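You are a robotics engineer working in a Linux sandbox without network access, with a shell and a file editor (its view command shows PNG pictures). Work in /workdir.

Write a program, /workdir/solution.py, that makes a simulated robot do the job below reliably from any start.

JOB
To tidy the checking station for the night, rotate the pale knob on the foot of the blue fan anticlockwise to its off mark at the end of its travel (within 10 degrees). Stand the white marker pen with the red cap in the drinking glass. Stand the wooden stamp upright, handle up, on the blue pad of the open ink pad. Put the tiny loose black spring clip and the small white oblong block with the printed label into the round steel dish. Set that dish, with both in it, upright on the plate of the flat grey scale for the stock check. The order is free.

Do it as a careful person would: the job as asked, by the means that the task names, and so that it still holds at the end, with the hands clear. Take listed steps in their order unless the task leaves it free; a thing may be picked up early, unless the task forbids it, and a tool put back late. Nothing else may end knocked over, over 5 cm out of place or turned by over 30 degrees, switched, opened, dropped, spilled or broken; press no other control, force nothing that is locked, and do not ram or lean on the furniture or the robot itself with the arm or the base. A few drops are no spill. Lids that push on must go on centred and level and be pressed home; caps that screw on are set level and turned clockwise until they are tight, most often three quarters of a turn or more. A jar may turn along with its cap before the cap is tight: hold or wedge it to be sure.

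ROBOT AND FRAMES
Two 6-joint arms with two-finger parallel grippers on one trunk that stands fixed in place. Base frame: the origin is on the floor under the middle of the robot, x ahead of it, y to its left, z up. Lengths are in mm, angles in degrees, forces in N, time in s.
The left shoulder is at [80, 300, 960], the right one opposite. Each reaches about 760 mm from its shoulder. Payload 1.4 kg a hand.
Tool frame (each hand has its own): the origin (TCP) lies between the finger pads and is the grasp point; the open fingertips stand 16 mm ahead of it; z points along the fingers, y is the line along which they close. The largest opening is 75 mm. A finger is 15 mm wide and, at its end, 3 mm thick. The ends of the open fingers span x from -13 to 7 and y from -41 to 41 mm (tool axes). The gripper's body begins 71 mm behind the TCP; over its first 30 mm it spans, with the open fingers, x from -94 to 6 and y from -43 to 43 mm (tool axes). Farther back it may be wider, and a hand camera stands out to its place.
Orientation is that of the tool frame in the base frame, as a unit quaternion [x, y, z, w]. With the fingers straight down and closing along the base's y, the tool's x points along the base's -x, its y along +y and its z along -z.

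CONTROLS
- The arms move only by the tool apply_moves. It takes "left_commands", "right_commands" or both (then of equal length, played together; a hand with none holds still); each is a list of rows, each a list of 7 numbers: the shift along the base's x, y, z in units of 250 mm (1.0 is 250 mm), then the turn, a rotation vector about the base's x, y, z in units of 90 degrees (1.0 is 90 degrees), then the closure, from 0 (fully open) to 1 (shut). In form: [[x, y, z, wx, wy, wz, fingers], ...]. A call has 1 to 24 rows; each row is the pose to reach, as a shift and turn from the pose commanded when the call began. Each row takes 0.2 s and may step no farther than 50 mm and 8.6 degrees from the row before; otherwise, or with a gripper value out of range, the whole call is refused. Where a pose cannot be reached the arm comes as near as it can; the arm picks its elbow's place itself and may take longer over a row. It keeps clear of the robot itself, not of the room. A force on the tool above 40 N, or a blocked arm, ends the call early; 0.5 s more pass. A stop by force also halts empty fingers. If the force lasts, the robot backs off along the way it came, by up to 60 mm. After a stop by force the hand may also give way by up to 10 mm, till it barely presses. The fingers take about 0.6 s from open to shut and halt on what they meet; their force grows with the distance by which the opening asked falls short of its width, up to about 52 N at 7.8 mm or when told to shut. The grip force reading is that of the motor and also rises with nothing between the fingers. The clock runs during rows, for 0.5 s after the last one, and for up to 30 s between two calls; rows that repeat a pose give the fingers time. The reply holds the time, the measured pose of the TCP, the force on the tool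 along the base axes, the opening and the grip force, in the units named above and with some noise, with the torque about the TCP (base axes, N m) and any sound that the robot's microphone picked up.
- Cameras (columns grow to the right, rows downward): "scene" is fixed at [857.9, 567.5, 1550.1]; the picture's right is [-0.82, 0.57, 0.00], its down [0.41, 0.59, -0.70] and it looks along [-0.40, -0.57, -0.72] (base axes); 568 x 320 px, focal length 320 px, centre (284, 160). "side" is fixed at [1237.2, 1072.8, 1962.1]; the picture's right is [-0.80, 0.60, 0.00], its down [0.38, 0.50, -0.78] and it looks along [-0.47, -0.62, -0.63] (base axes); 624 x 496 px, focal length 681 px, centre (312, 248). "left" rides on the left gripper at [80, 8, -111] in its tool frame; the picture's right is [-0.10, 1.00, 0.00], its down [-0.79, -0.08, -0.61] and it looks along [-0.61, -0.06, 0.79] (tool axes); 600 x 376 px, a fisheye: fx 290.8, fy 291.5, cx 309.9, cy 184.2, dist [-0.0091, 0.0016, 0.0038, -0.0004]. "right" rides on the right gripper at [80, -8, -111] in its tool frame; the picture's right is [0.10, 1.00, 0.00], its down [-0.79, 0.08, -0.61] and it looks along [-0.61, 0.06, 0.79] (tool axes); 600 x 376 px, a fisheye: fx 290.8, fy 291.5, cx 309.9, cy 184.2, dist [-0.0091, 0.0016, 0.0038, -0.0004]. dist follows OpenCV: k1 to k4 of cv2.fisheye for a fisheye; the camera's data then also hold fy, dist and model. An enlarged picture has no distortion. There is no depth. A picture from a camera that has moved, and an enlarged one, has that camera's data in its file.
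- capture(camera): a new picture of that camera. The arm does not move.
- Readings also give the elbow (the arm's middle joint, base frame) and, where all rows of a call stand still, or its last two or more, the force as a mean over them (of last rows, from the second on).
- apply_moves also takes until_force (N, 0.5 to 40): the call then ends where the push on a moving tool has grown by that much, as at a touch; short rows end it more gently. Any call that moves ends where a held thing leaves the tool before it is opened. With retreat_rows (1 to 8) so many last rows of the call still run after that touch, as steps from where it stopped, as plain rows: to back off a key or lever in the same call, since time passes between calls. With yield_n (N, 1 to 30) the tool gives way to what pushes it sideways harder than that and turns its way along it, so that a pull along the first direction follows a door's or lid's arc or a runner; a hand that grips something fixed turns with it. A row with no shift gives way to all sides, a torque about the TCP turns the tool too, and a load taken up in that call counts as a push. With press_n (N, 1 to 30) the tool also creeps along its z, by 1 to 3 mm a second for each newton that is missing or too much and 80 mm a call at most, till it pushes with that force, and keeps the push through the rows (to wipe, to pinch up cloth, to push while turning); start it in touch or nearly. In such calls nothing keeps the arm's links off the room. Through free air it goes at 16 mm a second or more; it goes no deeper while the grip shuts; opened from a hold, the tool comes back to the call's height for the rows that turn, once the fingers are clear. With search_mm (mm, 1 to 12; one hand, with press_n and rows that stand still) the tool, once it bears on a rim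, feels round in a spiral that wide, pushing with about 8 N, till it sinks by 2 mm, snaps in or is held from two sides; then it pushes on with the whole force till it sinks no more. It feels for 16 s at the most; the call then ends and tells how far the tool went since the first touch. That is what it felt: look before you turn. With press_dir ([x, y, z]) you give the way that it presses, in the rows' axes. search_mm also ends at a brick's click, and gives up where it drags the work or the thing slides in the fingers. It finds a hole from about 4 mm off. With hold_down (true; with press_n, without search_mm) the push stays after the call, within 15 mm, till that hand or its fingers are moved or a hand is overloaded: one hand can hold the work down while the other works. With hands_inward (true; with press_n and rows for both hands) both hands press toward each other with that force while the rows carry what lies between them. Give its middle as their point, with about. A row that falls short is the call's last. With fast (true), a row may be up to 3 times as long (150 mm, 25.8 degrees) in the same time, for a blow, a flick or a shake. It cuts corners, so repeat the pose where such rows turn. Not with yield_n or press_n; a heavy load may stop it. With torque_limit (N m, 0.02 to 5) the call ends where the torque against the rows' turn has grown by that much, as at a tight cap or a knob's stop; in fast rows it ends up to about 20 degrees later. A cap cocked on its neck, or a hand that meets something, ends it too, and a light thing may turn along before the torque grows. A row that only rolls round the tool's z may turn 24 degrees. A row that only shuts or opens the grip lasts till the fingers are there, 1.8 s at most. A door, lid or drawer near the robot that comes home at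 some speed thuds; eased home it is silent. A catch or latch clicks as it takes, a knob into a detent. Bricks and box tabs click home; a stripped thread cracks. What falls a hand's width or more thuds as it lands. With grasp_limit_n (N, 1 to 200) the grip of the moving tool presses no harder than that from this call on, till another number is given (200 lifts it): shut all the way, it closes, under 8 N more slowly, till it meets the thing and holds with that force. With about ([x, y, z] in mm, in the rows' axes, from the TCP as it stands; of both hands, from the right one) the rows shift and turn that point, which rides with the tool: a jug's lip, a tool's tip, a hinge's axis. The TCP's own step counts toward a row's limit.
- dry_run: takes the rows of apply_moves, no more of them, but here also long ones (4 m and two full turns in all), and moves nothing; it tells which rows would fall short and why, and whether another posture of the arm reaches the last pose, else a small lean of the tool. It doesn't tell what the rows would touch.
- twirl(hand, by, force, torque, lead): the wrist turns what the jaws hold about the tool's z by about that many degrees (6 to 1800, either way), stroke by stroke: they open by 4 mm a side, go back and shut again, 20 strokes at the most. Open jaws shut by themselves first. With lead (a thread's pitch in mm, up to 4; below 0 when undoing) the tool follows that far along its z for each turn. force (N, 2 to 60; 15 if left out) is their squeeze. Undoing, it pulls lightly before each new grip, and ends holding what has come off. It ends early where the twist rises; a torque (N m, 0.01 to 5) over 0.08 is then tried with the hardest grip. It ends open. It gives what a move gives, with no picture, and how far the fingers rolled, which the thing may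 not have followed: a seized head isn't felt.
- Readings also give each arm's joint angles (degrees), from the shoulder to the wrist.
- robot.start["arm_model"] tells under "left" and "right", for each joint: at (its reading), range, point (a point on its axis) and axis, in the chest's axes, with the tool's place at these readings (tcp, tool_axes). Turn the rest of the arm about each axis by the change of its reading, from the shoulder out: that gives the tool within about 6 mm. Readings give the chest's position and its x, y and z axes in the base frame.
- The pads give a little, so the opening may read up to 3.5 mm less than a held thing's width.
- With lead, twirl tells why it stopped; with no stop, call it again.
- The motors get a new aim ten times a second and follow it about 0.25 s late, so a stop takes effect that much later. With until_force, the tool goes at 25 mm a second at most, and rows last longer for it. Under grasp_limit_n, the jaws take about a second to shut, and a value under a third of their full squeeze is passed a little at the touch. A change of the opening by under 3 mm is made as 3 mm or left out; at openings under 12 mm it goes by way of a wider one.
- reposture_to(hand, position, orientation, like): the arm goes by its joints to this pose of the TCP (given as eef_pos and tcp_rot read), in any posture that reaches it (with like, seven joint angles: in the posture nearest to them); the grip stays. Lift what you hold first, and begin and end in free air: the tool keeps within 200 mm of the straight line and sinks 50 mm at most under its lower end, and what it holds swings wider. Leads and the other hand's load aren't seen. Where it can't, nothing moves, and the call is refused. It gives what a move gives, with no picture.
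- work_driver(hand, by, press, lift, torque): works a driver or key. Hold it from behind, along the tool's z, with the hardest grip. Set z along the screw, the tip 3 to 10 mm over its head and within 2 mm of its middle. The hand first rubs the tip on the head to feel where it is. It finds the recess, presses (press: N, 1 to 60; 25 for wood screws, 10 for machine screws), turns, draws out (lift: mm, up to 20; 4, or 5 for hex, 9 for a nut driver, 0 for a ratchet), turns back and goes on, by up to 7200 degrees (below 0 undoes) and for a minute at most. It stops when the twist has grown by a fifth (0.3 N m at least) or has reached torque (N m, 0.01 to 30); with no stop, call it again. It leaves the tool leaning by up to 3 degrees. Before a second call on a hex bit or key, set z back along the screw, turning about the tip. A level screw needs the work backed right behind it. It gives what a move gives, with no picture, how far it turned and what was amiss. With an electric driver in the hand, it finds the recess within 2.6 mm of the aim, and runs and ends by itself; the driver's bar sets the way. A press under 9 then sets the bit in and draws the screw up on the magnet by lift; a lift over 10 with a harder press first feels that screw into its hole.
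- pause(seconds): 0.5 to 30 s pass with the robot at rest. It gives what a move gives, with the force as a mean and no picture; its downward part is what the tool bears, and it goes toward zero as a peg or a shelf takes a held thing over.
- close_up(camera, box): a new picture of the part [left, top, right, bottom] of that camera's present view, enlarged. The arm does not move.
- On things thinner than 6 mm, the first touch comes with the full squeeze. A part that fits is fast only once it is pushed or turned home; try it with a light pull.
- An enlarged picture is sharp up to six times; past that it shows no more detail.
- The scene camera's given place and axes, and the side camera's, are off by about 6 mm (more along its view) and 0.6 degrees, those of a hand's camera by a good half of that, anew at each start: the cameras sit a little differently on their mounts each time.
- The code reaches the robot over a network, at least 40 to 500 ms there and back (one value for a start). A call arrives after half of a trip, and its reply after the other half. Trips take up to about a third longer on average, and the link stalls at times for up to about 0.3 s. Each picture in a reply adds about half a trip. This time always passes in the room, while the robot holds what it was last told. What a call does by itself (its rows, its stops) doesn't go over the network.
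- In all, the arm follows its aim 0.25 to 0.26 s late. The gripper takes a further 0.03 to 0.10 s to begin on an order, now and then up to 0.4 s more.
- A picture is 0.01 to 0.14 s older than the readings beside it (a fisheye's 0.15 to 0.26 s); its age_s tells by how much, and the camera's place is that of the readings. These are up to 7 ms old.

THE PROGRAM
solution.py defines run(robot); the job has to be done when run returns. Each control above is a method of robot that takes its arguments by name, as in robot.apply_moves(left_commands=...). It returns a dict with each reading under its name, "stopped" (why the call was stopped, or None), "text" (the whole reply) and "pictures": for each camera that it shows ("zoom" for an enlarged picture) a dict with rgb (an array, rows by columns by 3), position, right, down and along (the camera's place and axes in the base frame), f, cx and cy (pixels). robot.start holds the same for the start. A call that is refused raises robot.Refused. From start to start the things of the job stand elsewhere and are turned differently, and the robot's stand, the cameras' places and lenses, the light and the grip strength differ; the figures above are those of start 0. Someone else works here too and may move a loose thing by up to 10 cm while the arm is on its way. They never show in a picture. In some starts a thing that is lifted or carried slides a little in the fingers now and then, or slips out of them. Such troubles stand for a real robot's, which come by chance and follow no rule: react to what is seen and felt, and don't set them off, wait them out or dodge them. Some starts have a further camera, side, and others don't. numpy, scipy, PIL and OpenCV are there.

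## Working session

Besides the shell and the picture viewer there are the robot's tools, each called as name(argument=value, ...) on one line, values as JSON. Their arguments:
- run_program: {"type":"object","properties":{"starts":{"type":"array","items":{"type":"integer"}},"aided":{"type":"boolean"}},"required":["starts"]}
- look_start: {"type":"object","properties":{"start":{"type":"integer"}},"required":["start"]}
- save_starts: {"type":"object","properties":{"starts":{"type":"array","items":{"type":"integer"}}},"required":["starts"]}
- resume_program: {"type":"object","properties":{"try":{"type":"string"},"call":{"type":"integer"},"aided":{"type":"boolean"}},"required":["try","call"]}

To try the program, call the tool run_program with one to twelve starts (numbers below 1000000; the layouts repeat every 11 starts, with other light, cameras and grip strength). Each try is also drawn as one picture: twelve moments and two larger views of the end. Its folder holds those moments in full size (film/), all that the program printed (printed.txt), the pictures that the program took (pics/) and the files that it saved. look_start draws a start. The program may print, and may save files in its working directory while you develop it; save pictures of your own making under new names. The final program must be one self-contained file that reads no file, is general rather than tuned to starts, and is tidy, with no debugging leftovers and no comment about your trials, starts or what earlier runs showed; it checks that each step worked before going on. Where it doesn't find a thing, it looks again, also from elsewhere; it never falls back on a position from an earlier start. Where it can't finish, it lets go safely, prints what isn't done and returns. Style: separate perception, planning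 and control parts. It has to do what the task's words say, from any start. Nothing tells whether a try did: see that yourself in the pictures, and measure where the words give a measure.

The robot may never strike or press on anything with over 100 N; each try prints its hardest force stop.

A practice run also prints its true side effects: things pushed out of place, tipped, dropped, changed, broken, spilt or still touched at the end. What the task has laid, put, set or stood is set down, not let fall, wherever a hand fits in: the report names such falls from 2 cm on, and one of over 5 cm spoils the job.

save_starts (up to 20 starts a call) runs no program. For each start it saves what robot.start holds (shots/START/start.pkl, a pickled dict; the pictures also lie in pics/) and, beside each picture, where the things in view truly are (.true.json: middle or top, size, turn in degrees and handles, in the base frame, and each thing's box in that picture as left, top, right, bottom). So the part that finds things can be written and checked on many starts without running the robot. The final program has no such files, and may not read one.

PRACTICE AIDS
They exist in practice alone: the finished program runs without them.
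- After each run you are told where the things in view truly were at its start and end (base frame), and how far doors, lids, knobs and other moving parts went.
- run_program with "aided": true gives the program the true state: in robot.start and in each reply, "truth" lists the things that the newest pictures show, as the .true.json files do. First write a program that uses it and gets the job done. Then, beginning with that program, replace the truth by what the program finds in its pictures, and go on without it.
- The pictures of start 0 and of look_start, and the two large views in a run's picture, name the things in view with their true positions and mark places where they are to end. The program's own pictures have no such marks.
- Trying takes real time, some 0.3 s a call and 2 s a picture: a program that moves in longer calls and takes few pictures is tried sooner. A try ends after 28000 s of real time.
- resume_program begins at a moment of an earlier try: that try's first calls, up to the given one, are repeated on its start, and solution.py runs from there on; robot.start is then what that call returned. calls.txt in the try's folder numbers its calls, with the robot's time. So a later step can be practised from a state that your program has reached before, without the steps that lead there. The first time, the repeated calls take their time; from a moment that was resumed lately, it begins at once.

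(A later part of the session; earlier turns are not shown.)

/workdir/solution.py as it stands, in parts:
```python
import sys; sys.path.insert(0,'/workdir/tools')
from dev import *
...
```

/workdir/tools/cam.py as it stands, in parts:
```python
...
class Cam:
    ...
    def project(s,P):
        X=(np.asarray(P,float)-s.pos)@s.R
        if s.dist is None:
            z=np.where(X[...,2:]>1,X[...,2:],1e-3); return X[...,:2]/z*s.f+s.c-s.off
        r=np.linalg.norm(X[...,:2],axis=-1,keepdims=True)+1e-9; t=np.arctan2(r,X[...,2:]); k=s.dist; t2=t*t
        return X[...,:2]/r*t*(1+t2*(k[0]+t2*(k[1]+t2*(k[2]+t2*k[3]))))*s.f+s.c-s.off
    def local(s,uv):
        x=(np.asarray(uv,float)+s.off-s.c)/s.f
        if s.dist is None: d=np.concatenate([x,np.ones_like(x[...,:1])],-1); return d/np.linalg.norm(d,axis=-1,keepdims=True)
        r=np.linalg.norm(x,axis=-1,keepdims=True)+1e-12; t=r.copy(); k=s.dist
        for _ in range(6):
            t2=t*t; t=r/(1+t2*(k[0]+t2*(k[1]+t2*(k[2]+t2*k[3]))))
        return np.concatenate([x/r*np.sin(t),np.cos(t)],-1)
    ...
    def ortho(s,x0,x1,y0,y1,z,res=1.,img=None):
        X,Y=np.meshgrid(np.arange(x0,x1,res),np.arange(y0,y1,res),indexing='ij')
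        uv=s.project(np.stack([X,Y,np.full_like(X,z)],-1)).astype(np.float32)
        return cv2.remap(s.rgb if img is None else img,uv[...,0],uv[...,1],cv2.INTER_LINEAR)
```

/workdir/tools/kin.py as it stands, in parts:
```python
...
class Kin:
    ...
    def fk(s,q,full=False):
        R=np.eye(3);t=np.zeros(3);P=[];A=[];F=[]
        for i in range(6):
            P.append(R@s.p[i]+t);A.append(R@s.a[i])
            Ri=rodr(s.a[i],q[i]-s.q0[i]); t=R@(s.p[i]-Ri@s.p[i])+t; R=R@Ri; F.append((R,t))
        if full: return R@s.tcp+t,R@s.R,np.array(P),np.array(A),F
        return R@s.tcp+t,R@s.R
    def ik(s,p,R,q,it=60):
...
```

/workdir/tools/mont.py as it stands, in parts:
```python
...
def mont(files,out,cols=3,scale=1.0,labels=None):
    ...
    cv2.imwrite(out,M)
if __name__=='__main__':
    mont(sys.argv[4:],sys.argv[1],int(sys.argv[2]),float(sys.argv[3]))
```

View /workdir/v/a.png

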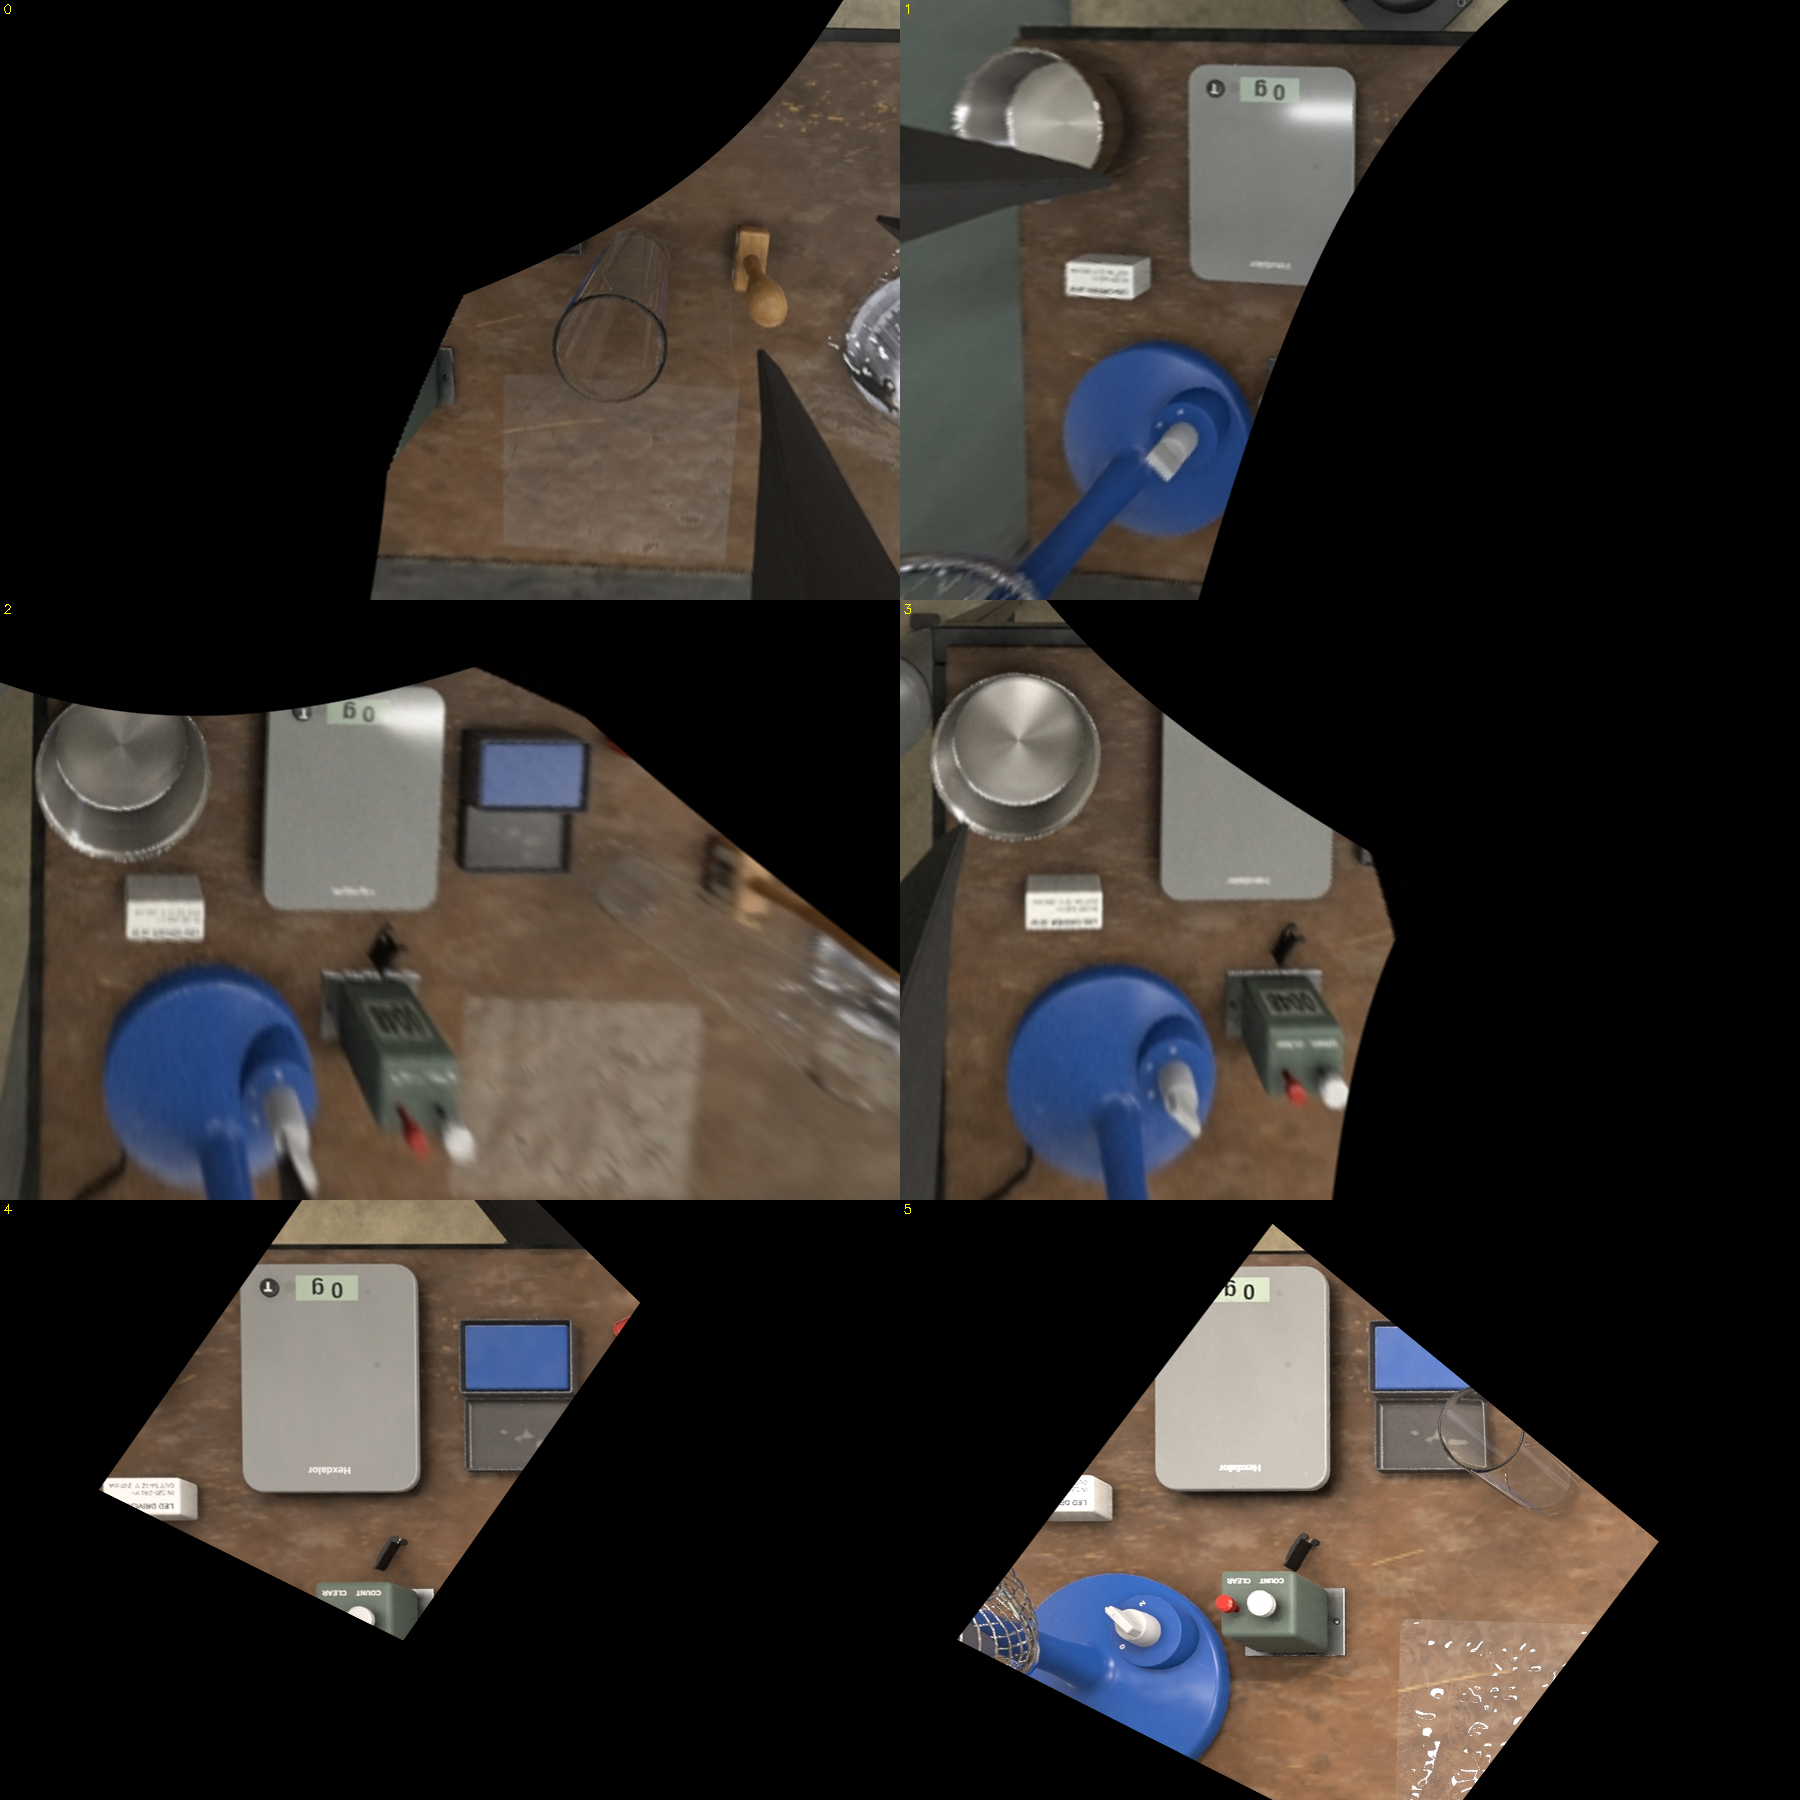

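```bash
cd /workdir; cat > tools/sfm.py <<'E'
import sys; sys.path.insert(0,'/workdir/tools')
from dev import *; from cam import *
from scipy.optimize import least_squares
from scipy.sparse import lil_matrix
RES=1.5; BOX=(290,880,-480,620)
def wood(rgb):
    f=cv2.GaussianBlur(rgb.astype(np.float32),(0,0),1.0)+4
    lr=np.log(f[...,0]/f[...,1]); lb=np.log(f[...,1]/f[...,2])
    return (lr>.12)&(lr<.6)&(lb>.05)&(lb<.6)&(f[...,0]>35)
def band(c):
    if not hasattr(c,'w'):
        c.w=cv2.erode(cv2.morphologyEx(wood(c.rgb).astype(np.uint8),cv2.MORPH_CLOSE,np.ones((3,3))),np.ones((5,5)),borderValue=0).astype(np.float32)
        c.g=np.log(c.rgb[...,:2].astype(np.float32).mean(2)+10)
    X,Y=np.meshgrid(np.arange(BOX[0],BOX[1],RES/2),np.arange(BOX[2],BOX[3],RES/2),indexing='ij')
    P=np.stack([X,Y,np.full_like(X,760)],-1)
    uv=c.project(P).astype(np.float32)
    g=cv2.GaussianBlur(cv2.remap(c.g,uv[...,0],uv[...,1],cv2.INTER_LINEAR),(0,0),1)[::2,::2]
    m=cv2.remap(c.w,uv[::2,::2,0].copy(),uv[::2,::2,1].copy(),cv2.INTER_LINEAR)>.99
    d=np.linalg.norm(P[::2,::2]-c.pos,axis=-1)
    m&=d*d/(c.pos[2]-760)/c.f[0]<3.0
    m=m.astype(np.float32)
    bl=lambda s:cv2.GaussianBlur(g*m,(0,0),s)/(cv2.GaussianBlur(m,(0,0),s)+1e-6)
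    b=(bl(.8)-bl(4))*m
    b=b/(np.sqrt(cv2.GaussianBlur(b*b,(0,0),5))+.004)
    return b,m
def match(a,b,search,H=14,step=20,thr=.45):
    (ia,ma),(ib,mb)=a,b; S=int(search/RES)+1; out=[]
    cov=np.minimum(cv2.blur(ma,(2*H+1,)*2),cv2.blur(mb,(2*H+1,)*2)+.15)
    ibp=cv2.copyMakeBorder(ib,S,S,S,S,cv2.BORDER_CONSTANT)
    for i in range(H,ia.shape[0]-H,step):
        for j in range(H,ia.shape[1]-H,step):
            if cov[i,j]<.8: continue
            r=cv2.matchTemplate(ibp[i-H:i+H+1+2*S,j-H:j+H+1+2*S],ia[i-H:i+H+1,j-H:j+H+1],cv2.TM_CCOEFF_NORMED)
            _,mx,_,(v,u)=cv2.minMaxLoc(r)
            if mx<thr or u in(0,2*S) or v in (0,2*S): continue
            du=.5*(r[u-1,v]-r[u+1,v])/(r[u-1,v]-2*mx+r[u+1,v]-1e-9); dv=.5*(r[u,v-1]-r[u,v+1])/(r[u,v-1]-2*mx+r[u,v+1]-1e-9)
            out.append([i,j,i+u+du-S,j+v+dv-S,mx])
    o=np.array(out).reshape(-1,5); o[:,:4]=o[:,:4]*RES+[BOX[0],BOX[2]]*2
    return o
def rays(c,xy):
    d=(np.c_[xy,np.full(len(xy),760.)]-c.pos)@c.R; return d/np.linalg.norm(d,axis=1)[:,None]
def run(d):
    log=pickle.load(open(d+'/log.pkl','rb'))
    cams=[Cam(p) for n,p in log['fixed']]+[Cam(l['pic']) for l in log['hand']]
    nf=len(log['fixed']); gid=[0 if n=='scene' else 1 for n,p in log['fixed']]+list(range(2,2+len(log['hand']))); gid=np.array(gid); G=gid.max()+1
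    first=[list(gid).index(g) for g in range(G)]
    P0=np.array([cams[i].pos for i in first]); R0=np.array([cams[i].R for i in first]); x=np.zeros((G,6))
    for it,search in enumerate((40,20,5,3)):
        B=[band(c) for c in cams]; I=[];J=[];A=[];Bq=[]
        for i in range(len(cams)):
            for j in range(i):
                if gid[i]==gid[j] or (it<2 and (i-j)%3 and j>=nf): continue
                if (B[i][1]*B[j][1]).sum()<6000: continue
                o=match(B[i],B[j],search,step=28 if it<2 else 20,thr=.5)
                if len(o)<6: continue
                M,inl=cv2.estimateAffine2D(o[:,:2].copy(),o[:,2:4].copy(),ransacReprojThreshold=3 if it<2 else 1.5)
                if M is None or inl.sum()<6: continue
                o=o[inl[:,0]>0]; I+= [gid[i]]*len(o); J+=[gid[j]]*len(o); A.append(rays(cams[i],o[:,:2])); Bq.append(rays(cams[j],o[:,2:4]))
        I=np.array(I);J=np.array(J);A=np.vstack(A);Bq=np.vstack(Bq)
        sig=np.array([[6,6,6,.01,.01,.01]]*2+[[8,8,8,.04,.04,.04]]*(G-2))
        for k in range(12):
            P=P0+x[:,:3]; R=Rot.from_rotvec(x[:,3:]).as_matrix()@R0
            def hit(I,A):
                d=np.einsum('nij,nj->ni',R[I],A); t=(760-P[I,2])/d[:,2]; v=d*t[:,None]
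                M=np.zeros((len(d),2,3)); M[:,0,0]=M[:,1,1]=1; M[:,:,2]=-d[:,:2]/d[:,2:]
                return (P[I]+v)[:,:2],np.concatenate([M,np.cross(v[:,None,:],M)],2)
            ha,Ja=hit(I,A); hb,Jb=hit(J,Bq); r=ha-hb
            Jb=Jb.copy()
            e=np.linalg.norm(r,axis=1); sc=max(.4,8*.5**k) if it<2 else .4; w=1/(1+(e/sc)**2)/.5**2
            Hs=np.zeros((G,G,6,6)); g=np.zeros((G,6))
            for (a,Ia,sa) in((Ja,I,1),(Jb,J,-1)):
                np.add.at(g,Ia,sa*np.einsum('nki,nk,n->ni',a,r,w))
                for (b,Ib,sb) in((Ja,I,1),(Jb,J,-1)): np.add.at(Hs,(Ia,Ib),sa*sb*np.einsum('nki,nkj,n->nij',a,b,w))
            Hs=Hs.transpose(0,2,1,3).reshape(6*G,6*G)+np.diag(1/sig.ravel()**2); g=g.ravel()+(x/sig**2).ravel()
            sv=np.zeros((G,6)); sv[:,:3]=P-[500,0,760]; sv=sv.ravel(); sv/=np.linalg.norm(sv)
            Hs+=1e6*np.outer(sv,sv); g+=1e6*sv*(sv@x.ravel())
            dx=-np.linalg.solve(Hs,g).reshape(G,6); x[:,:3]+=dx[:,:3]; x[:,3:]=(Rot.from_rotvec(dx[:,3:])*Rot.from_rotvec(x[:,3:])).as_rotvec()
        P=P0+x[:,:3]; R=Rot.from_rotvec(x[:,3:]).as_matrix()@R0
        for c,g in zip(cams,gid): c.pos=P[g]; c.R=R[g]
        cnt=np.bincount(I[e<1],minlength=G)+np.bincount(J[e<1],minlength=G)
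        print(it,len(e),np.round(np.median(e),2),(cnt<30).sum(),flush=True)
    pickle.dump(dict(P=P,R=R,P0=P0,R0=R0,cnt=cnt,gid=gid),open(d+'/sfm.pkl','wb'))
if __name__=='__main__':
    for d in sys.argv[1:]: run(d)
E
time (python3 tools/sfm.py runs/004_start0 & python3 tools/sfm.py runs/004_start11 runs/004_start1; wait)
cat > /tmp/t.py <<'E'
import sys; sys.path.insert(0,'tools')
from dev import *
d=sys.argv[1]
s=pickle.load(open(d+'/sfm.pkl','rb')); log=pickle.load(open(d+'/log.pkl','rb'))
for g in list(range(14))+list(range(28,40)):
    dR=s['R'][g]@s['R0'][g].T; w=np.degrees(Rot.from_matrix(dR).as_rotvec())
    if g<2: print(g,s['P'][g]-s['P0'][g],w); continue
    l=log['hand'][g-2]; tcp=s['P'][g]+dR@(l['p']-s['P0'][g])
    print(g,s['cnt'][g],'cam',s['P'][g]-s['P0'][g],'tcp',tcp-l['p'],'rot',w,'tool',w@l['R'],np.degrees(l['q']).round())
E
python3 /tmp/t.py runs/004_start0
```

```text
0 3555 0.43 18
0 4095 0.39 14
1 5969 0.28 11
1 5931 0.26 13
2 18711 0.26 6
2 17983 0.29 6
3 18705 0.26 6
3 17952 0.29 6
0 3763 0.41 25
1 5660 0.37 13
2 19885 0.37 9
3 19908 0.37 9
0 [-7.1 -2.6 -2.4] [ 0.3 -0.7 -0.6]
1 [  5.  -10.5  -3.9] [-0.1 -0.1 -0.6]
2 717 cam [-3.8  7.3 -1.4] tcp [2.  7.6 4. ] rot [-0.7 -4.4  1. ] tool [ 3.4 -2.6 -1.6] [-15.  37.  69.  64.  94.  32.]
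3 484 cam [-3.2  4.8 -1.8] tcp [1.1 4.4 7.4] rot [-2.2 -3.6  0.9] tool [-1.3 -4.1 -0.5] [ 13.  44.  50.  57.  76. -28.]
4 867 cam [-2.9  5.1 -5.6] tcp [4.7 5.2 0.8] rot [-1.  -4.3  1.2] tool [ 2.1 -3.9 -1.3] [-5. 31. 75. 72. 90. 10.]
5 418 cam [-5.4 -0.7  0.8] tcp [ 0.6 -6.5  6. ] rot [-3.3 -2.5  1.1] tool [-3.7 -1.7 -1.2] [ 37.  11.  93.  58.  88. -77.]
6 444 cam [-4.   0.4 -3.7] tcp [ 0.8 -3.8  4.3] rot [-3.4 -2.4  0.8] tool [-2.1 -3.3 -1.8] [ 38.  38.  58.  60.  98. -44.]
7 192 cam [-2.9  0.5  2.5] tcp [ 2.6 -3.1 10.1] rot [-3.  -3.3  0.6] tool [-3.6 -2.7 -0.6] [ 21. -15. 126.  43.  82. -68.]
8 649 cam [-2.2  1.1  1.3] tcp [ 5.4 -2.9 12.8] rot [-3.8 -4.6  1. ] tool [-2.6 -5.3 -1.4] [ 28.  47.  34.  79.  91. -35.]
9 761 cam [-3.1  3.7 -6.3] tcp [5.8 3.2 1.1] rot [-1.2 -4.5  1.2] tool [-0.7 -4.6 -1.4] [ -3.  15.  87.  74.  92. -27.]
10 427 cam [-3.8 -4.2 -0.9] tcp [-2.  -4.9  6.7] rot [-3.1 -2.1  0.6] tool [ 1.5 -3.1 -1.7] [ 43.  12.  92.  40. 102.  20.]
11 479 cam [-4.7 -3.6 -0. ] tcp [-2.8 -4.6  6.6] rot [-2.8 -2.2  0.5] tool [ 2.4 -2.5 -1.1] [40. 19. 89. 36. 96. 40.]
12 1008 cam [-3.1  3.8 -4.5] tcp [3.8 3.1 1.3] rot [-1.5 -4.1  1.3] tool [ 2.7 -3.4 -1.5] [ 4. 22. 75. 81. 91. 24.]
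13 740 cam [-5.8  5.2  3.6] tcp [0.7 2.1 9.7] rot [-2.5 -3.4  0.9] tool [-4.  -1.5 -0.8] [ 15.  44.  49.  60.  80. -82.]
28 446 cam [ 0.7  4.3 -4.6] tcp [-0.1  5.4 -3.7] rot [ 0.5 -0.1  0.5] tool [-0.3 -0.5 -0.3] [50. 28. 68. 57. 94. -9.]
29 14 cam [-3.6 -9.7  2.7] tcp [-4.2 -8.7  3.8] rot [ 0.3 -0.3  0.5] tool [-0.2 -0.6 -0.2] [ 29.   2. 131.   4.  94. -28.]
30 106 cam [-3.6 -0.1 -3.3] tcp [-2.8  2.  -0.1] rot [ 0.7 -1.3  0.7] tool [-1.1 -1.2 -0.4] [ 6. 26. 73. 46. 86. 12.]
31 534 cam [ 0.7  1.9 -4.1] tcp [ 0.8  3.7 -2.4] rot [ 1.  -0.3  0.3] tool [-0.6 -0.8 -0.1] [37. 34. 76. 56. 90. -0.]
32 0 cam [-5.9 -5.2  5.5] tcp [-5.9 -5.2  5.5] rot [0. 0. 0.] tool [0. 0. 0.] [  9. -15. 124.  37.  92.  19.]
33 508 cam [ 2.3  1.  -4.5] tcp [ 1.4  3.  -2.7] rot [ 0.8 -0.3  0.8] tool [-0.5 -1.1 -0.3] [ 33.  33.  67.  46.  98. -24.]
34 529 cam [ 1.2  4.1 -4.9] tcp [ 1.2  4.9 -3.9] rot [ 0.4 -0.3  0.3] tool [-0.1 -0.5 -0.3] [47. 29. 72. 58. 85.  1.]
35 307 cam [-1.8  3.9  0.9] tcp [0.1 6.2 0.8] rot [ 1.2 -1.   0.1] tool [-1.5  0.4 -0. ] [ 1.  4. 99. 73. 89. 56.]
36 344 cam [ 0.1  2.5 -3.7] tcp [ 0.5  5.2 -1.2] rot [ 1.5 -0.3  0.1] tool [ 0.4 -1.5  0.1] [ 34.  13. 103.  55.  89. -60.]
37 49 cam [-2.1  0.8 -2.8] tcp [ 0.9  3.4 -1.8] rot [ 1.1 -1.5  0.6] tool [-1.9  0.3 -0.3] [ -2.  -7. 125.  44.  87.  57.]
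38 476 cam [ 1.8  2.  -1.6] tcp [ 0.6  2.8 -0.3] rot [ 0.6 -0.4  0.8] tool [ 0.5 -0.9 -0.5] [ 31.  27.  83.  30.  80. -83.]
39 9 cam [-2.6 -6.2  6.3] tcp [-3.4 -5.3  6.6] rot [ 0.5  0.4 -0. ] tool [-0.6 -0.2  0.1] [ 25.  12. 107.  53.  90. -36.]
real	1m27.987s
user	2m7.344s
sys	0m6.945s
```

```bash
cd /workdir; cat > tools/fitm.py <<'E'
import sys; sys.path.insert(0,'/workdir/tools')
from dev import *
from scipy.optimize import least_squares
np.set_printoptions(precision=2,suppress=True,linewidth=200)
def grav(k,q):
    x,R,P,A,F=k.fk(q,True)
    pts=[((P[1]+P[2])/2,1.4,1),((P[2]+P[3])/2,1.0,2),((P[3]+P[4])/2,.45,3),(P[5],.4,4),(x+R@[-40,0,-90],.7,5)]
    return np.array([sum(np.cross(c-P[j],[0,0,-9.81*m])@A[j] for c,m,l in pts if l>=j) for j in range(6)])/1000
for d in sys.argv[1:]:
  s=pickle.load(open(d+'/sfm.pkl','rb')); log=pickle.load(open(d+'/log.pkl','rb'))
  for h in ('left','right'):
    k=Kin(log['start']['arm_model'][h])
    D=[(l,s['P'][g+2],s['R'][g+2],s['P0'][g+2],s['R0'][g+2],grav(k,l['q']),k.ik(l['pc'],l['Rc'],l['q'])[0]-k.ik(l['p'],l['R'],l['q'])[0]) for g,l in enumerate(log['hand']) if l['h']==h and s['cnt'][g+2]>200]
    for name,use in (('off+cam',[0,1,2]),('+grav',[0,1,2,3]),('+gain',[0,1,2,3,5]),('+fric',[0,1,2,3,4])):
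      def res(x,raw=False):
        x=x.reshape(6,6)*np.isin(np.arange(6),use)[:,None]; out=[]
        for l,P,R,P0,R0,g,e in D:
            a,Ra=k.fk(l['q']); b,Rb=k.fk(l['q']+np.radians(x[0]+x[3]*g+x[4]*np.degrees(e)+x[5]*(l['q']-k.q0)))
            dR=Rb@Ra.T; Pm=b+dR@(P0-a)+dR@R0@x[1,:3]; Rm=dR@R0@Rot.from_rotvec(np.radians(x[1,3:])).as_matrix()
            W=Rot.from_rotvec(np.radians(x[2,3:])).as_matrix(); o=np.array([500,0,760]); Pm=o+W@(Pm-o)+x[2,:3]; Rm=W@Rm
            out.append(np.r_[P-Pm,np.degrees(Rot.from_matrix(R@Rm.T).as_rotvec())])
        out=np.array(out)
        if raw: return out
        return np.r_[(out/[1,1,1,.2,.2,.2]).ravel(),(x/np.array([[2]*6,[3,3,3,.4,.4,.4],[8,8,2,.1,.1,.7],[1]*6,[1]*6,[1]*6])).ravel()]
      r=least_squares(res,np.zeros(36),loss='soft_l1'); o=res(r.x,True)
      print(d[-7:],h,len(D),name,'rms',np.sqrt((o**2).mean(0)))
      if name in('+grav',): print(r.x.reshape(6,6)[use])
E
python3 tools/fitm.py runs/004_start0 runs/004_start11 runs/004_start1
```

```text
_start0 left 25 off+cam rms [0.73 0.89 1.14 0.22 0.33 0.18]
_start0 left 25 +grav rms [0.72 0.93 1.1  0.2  0.32 0.18]
[[-0.54  0.35 -1.53 -3.07 -1.52  0.75]
 [ 1.98  1.94 -2.   -0.11  0.28  0.07]
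 [-7.95  3.27 -0.05  0.02 -0.85  0.12]
 [-0.    0.01  0.17  0.15  0.82  0.22]]
_start0 left 25 +gain rms [0.64 0.83 1.02 0.18 0.29 0.1 ]
_start0 left 25 +fric rms [0.51 0.9  0.86 0.18 0.26 0.09]
_start0 right 16 off+cam rms [0.48 0.9  0.69 0.23 0.11 0.11]
_start0 right 16 +grav rms [0.46 0.87 0.66 0.2  0.06 0.12]
[[-0.64  0.22 -0.82 -0.83 -1.45 -0.84]
 [-0.   -0.51  0.42 -0.22 -0.12 -0.13]
 [-2.31  1.95  0.79 -0.17 -0.34 -0.3 ]
 [ 0.    0.04  0.09  0.22 -0.07  0.02]]
_start0 right 16 +gain rms [0.54 0.78 0.57 0.2  0.06 0.12]
_start0 right 16 +fric rms [0.48 0.74 0.64 0.18 0.06 0.09]
start11 left 25 off+cam rms [0.74 0.89 1.6  0.3  0.48 0.19]
start11 left 25 +grav rms [0.74 0.89 1.56 0.28 0.47 0.18]
[[-0.51  0.19 -1.24 -3.11 -1.51  0.79]
 [-1.13  2.5  -4.4  -0.3  -0.13 -0.08]
 [-5.71  3.06 -0.91  0.02 -1.01  0.09]
 [-0.    0.01  0.14  0.22  0.86  0.25]]
start11 left 25 +gain rms [0.6  0.77 1.56 0.27 0.45 0.1 ]
start11 left 25 +fric rms [0.6  0.69 0.92 0.19 0.28 0.08]
start11 right 15 off+cam rms [0.55 0.85 0.67 0.26 0.12 0.12]
start11 right 15 +grav rms [0.6  0.82 0.73 0.23 0.08 0.13]
[[-0.59  0.27 -0.81 -1.06 -1.42 -0.12]
 [ 0.31  0.1  -2.23  0.32 -0.12 -0.12]
 [-1.27  2.57  0.61 -0.21 -0.41 -0.29]
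 [-0.    0.02  0.14  0.15  0.31 -0.03]]
start11 right 15 +gain rms [0.59 0.77 0.68 0.22 0.09 0.13]
start11 right 15 +fric rms [0.63 0.68 0.65 0.19 0.07 0.09]
_start1 left 26 off+cam rms [0.45 0.9  0.6  0.14 0.12 0.14]
_start1 left 26 +grav rms [0.47 0.86 0.52 0.1  0.07 0.13]
[[-0.6  -0.13  0.24  1.02 -0.83 -2.97]
 [-0.   -0.32  4.46 -0.31  0.14  0.22]
 [ 1.86  0.54  0.24  0.08 -1.15 -0.01]
 [ 0.    0.04  0.06  0.18  0.95  0.23]]
_start1 left 26 +gain rms [0.45 0.78 0.47 0.09 0.06 0.09]
_start1 left 26 +fric rms [0.41 0.84 0.47 0.09 0.06 0.09]
_start1 right 15 off+cam rms [0.53 1.02 0.45 0.2  0.21 0.14]
_start1 right 15 +grav rms [0.54 1.02 0.44 0.16 0.12 0.14]
[[ 0.04 -0.27 -0.05  2.91 -0.45 -1.09]
 [-0.19 -3.06 -1.18  0.63  0.3   0.16]
 [ 9.18  3.15 -1.62 -0.1  -0.22  0.07]
 [-0.    0.03  0.13  0.43  0.26  0.03]]
_start1 right 15 +gain rms [0.51 0.73 0.4  0.16 0.14 0.14]
_start1 right 15 +fric rms [0.51 0.69 0.29 0.15 0.11 0.1 ]
```

```bash
cd /workdir; cat > /tmp/t.py <<'E'
import sys; sys.path.insert(0,'tools')
from dev import *; from mont import mont; from cam import *
ims=[]
for d,idx in (('runs/004_start0',(6,14)),('runs/004_start11',(6,14)),('runs/004_start1',(6,14))):
    log=pickle.load(open(d+'/log.pkl','rb'))
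    for i in idx:
        ims.append(log['fixed'][i][1]['rgb'][...,::-1].copy())
    for i in idx:
        ims.append(log['fixed'][i+1][1]['rgb'][...,::-1].copy())
mont([ims[i] for i in (1,5,9,3,7,11,2,6,10)],'v/a.png',3,1)
E
python3 /tmp/t.py
```

```text
(no output)
```

View /workdir/v/a.png

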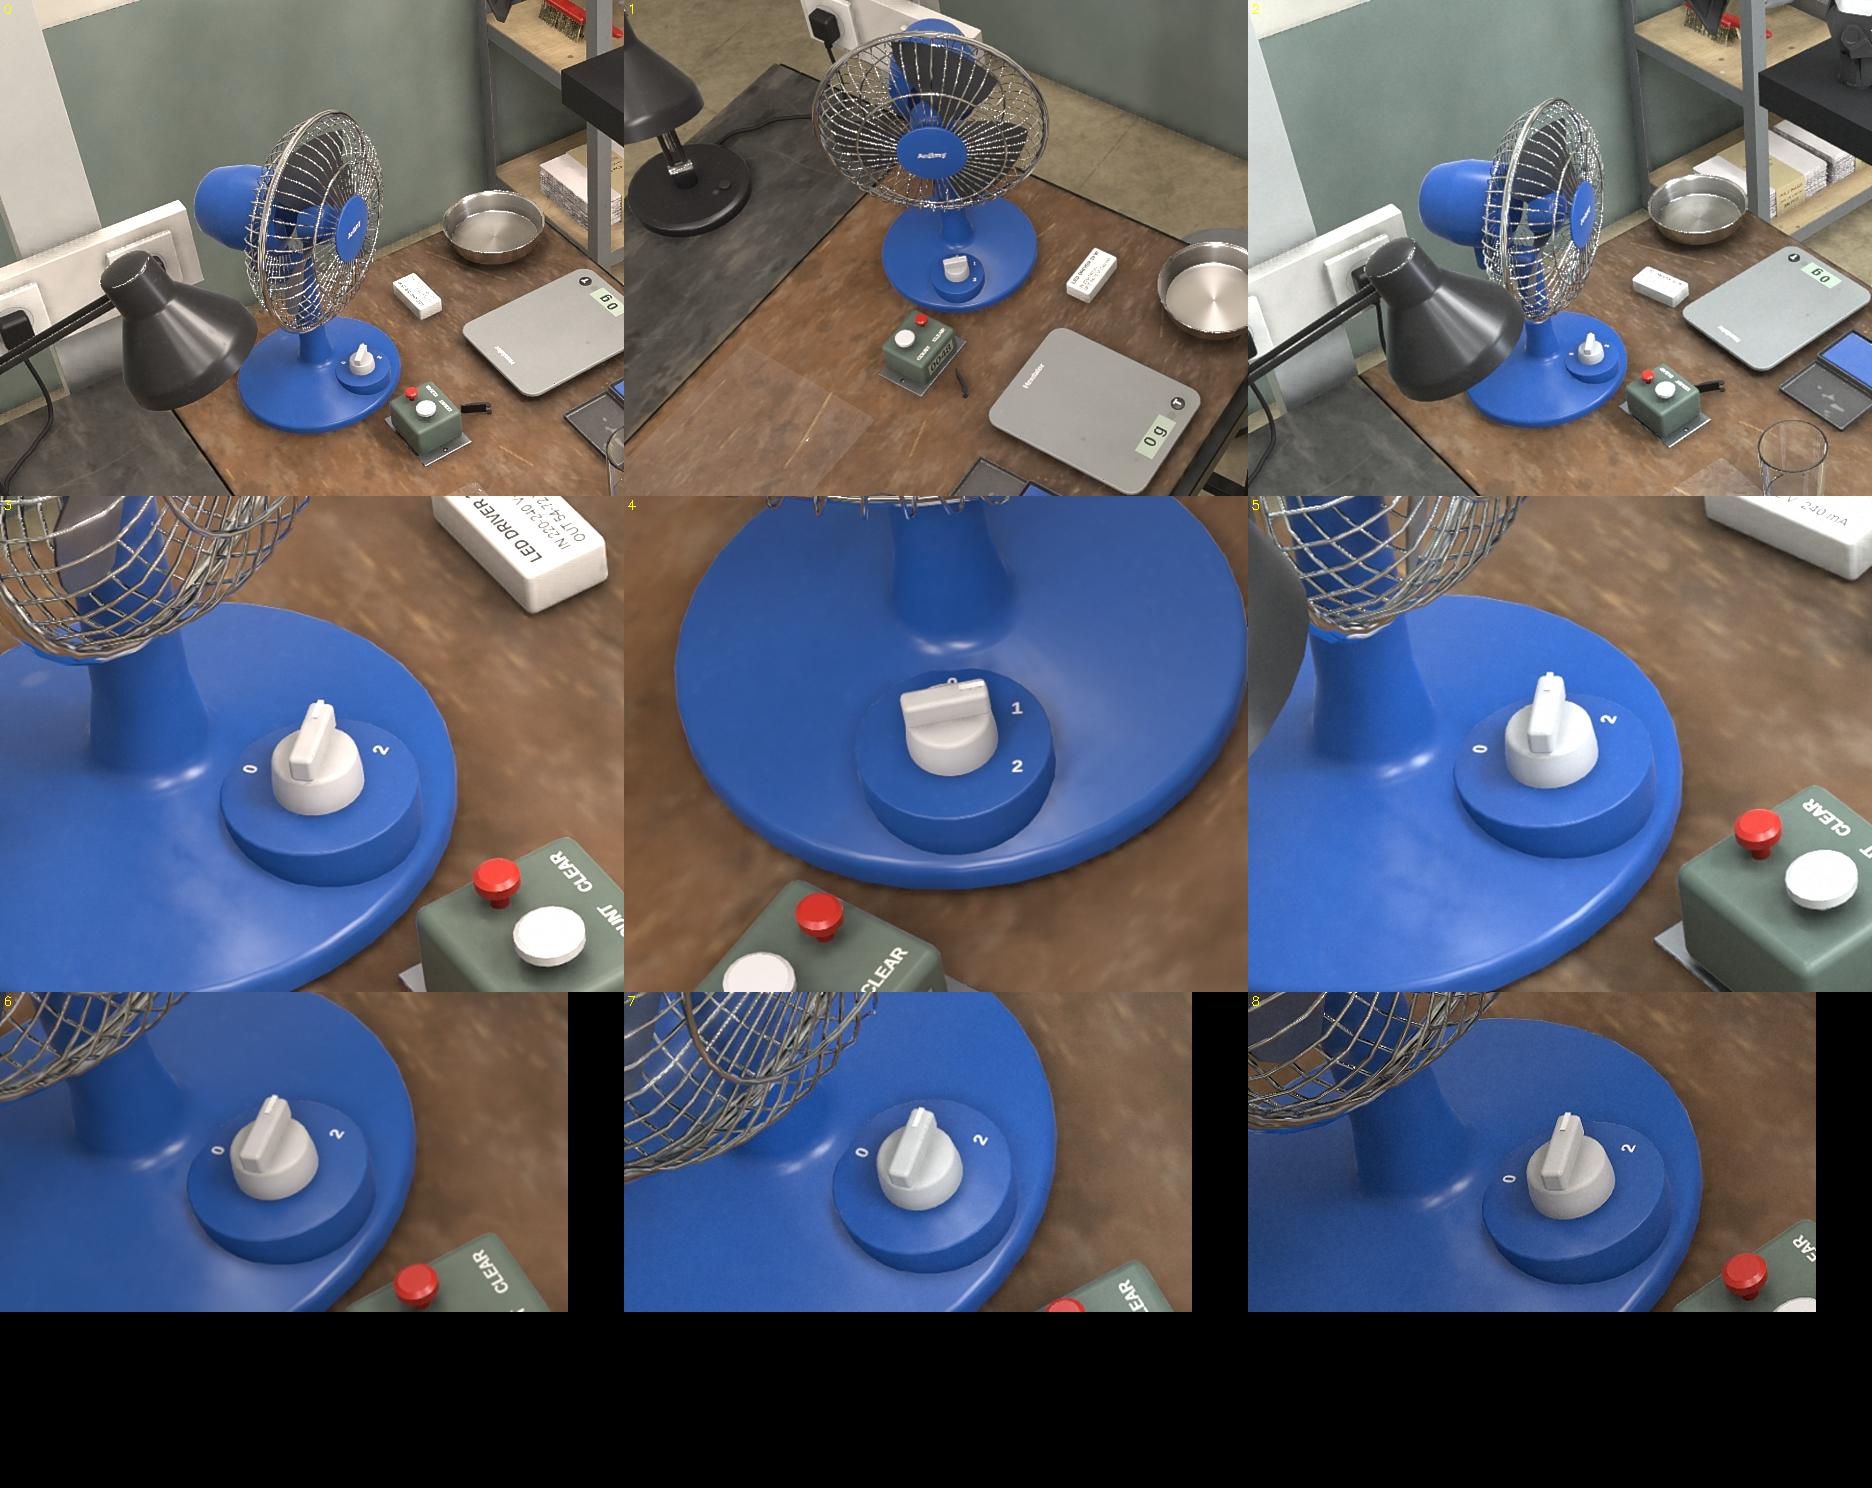

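```bash
cd /workdir; cat > /tmp/ov.py <<'E'
import sys; sys.path.insert(0,'tools')
from dev import *; from mont import mont; from cam import *
from scipy.optimize import least_squares
def load(d):
    log=pickle.load(open(d+'/log.pkl','rb')); s=pickle.load(open(d+'/sfm.pkl','rb'))
    cams=[Cam(p) for n,p in log['fixed']]+[Cam(l['pic']) for l in log['hand']]
    for c,g in zip(cams,s['gid']): c.pos=s['P'][g].copy(); c.R=s['R'][g].copy()
    return log,cams
def tri(cs,uvs):
    A=np.zeros((3,3));b=np.zeros(3)
    for c,uv in zip(cs,uvs):
        d=c.R@c.local(uv); M=np.eye(3)-np.outer(d,d); A+=M;b+=M@c.pos
    return np.linalg.solve(A,b)
def draw(im,c,P,col=(0,255,0),k=1):
    uv=(c.project(P)+.5)*k-.5; cv2.polylines(im,[np.int32(np.clip(uv,-9000,9000)*16)],False,col,1,cv2.LINE_AA,4)
def blue(c):
    f=c.rgb.astype(float); return ((f[...,2]>1.5*f[...,0])&(f[...,2]>60)).astype(np.uint8)
def aligned(d):
    log,cams=load(d); T={t['name']+(' top' if 'top' in t else ''):t for t in log['start']['truth']}
    # align on the blue pad centre and the white count key
    A=[];B=[]
    for i in (2,10):
        c=cams[i]; p=np.array(T['ink pad top']['top'])
    offs=[]
    for c in cams:
        p=np.array(T['ink pad top']['top']); o=c.ortho(p[0]-80,p[0]+80,p[1]-80,p[1]+80,774,.5,blue(c)*255)>127
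        n,l,st,ce=cv2.connectedComponentsWithStats(o.astype(np.uint8))
        if n>1:
            j=1+st[1:,4].argmax()
            if abs(st[j,4]/4/(96*58)-1)<.12: offs.append(np.r_[ce[j][::-1]/2-80,st[j,4]/4])
    o=np.median(offs,0); print(d,len(offs),o,np.std(offs,0))
    for c in cams: c.pos[:2]-=o[:2]
    return log,cams,T
t=np.linspace(0,2*np.pi,90); C,S=np.cos(t),np.sin(t); Z=0*t
def hc(u,v,z,r): return np.c_[u+r*C,v+r*S,z+Z]
def vc(u,z,r): return np.c_[u+Z,r*C,z+r*S]
def box(u,v,a,b,z): return np.array([[u-a,v-b,z],[u+a,v-b,z],[u+a,v+b,z],[u-a,v+b,z],[u-a,v-b,z]])
if __name__=='__main__':
  ims=[];ims2=[]
  for d,idx in (('runs/004_start11',(14,)),('runs/004_start1',(6,14))):
    log,cams,T=aligned(d)
    k=np.array(T['desk fan speed dial']['centre'],float); k[2]=0; R=Rot.from_euler('z',125,degrees=True).as_matrix()
    W=lambda P:P@R.T+k
    for i in idx:
      for j,L in ((i,ims),(i+1,ims2)):
        c=cams[j]; im=c.rgb[...,::-1].copy()
        for P in (hc(-65,0,768,104),hc(0,0,796,34.5),hc(0,0,796,15.5),hc(0,0,809,13.5),hc(-65,0,830,18)): draw(im,c,W(P))
        for P in (vc(-28,1025,134),vc(40,1025,38),vc(28,1025,90),vc(-75,1025,100),vc(-175,1025,35)): draw(im,c,W(P),(0,255,255))
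        draw(im,c,W(box(0,0,15,4.5,818)@Rot.from_euler('z',100,degrees=True).as_matrix().T),(0,0,255))
        for P in (box(-19,121,30,36,810),box(-19,121,32,48,762),hc(-17,132,821,12),hc(-17,98,821,8)): draw(im,c,P+k,(255,0,255))
        L.append(im)
  mont(ims+ims2,'v/a.png',3,1)
E
python3 /tmp/ov.py
```

```text
runs/004_start11 16 [   3.2    1.4 6015.2] [  1.4   3.3 342.3]
runs/004_start1 26 [  -7.9    4.4 6031. ] [ 11.5   6.  286.8]
```

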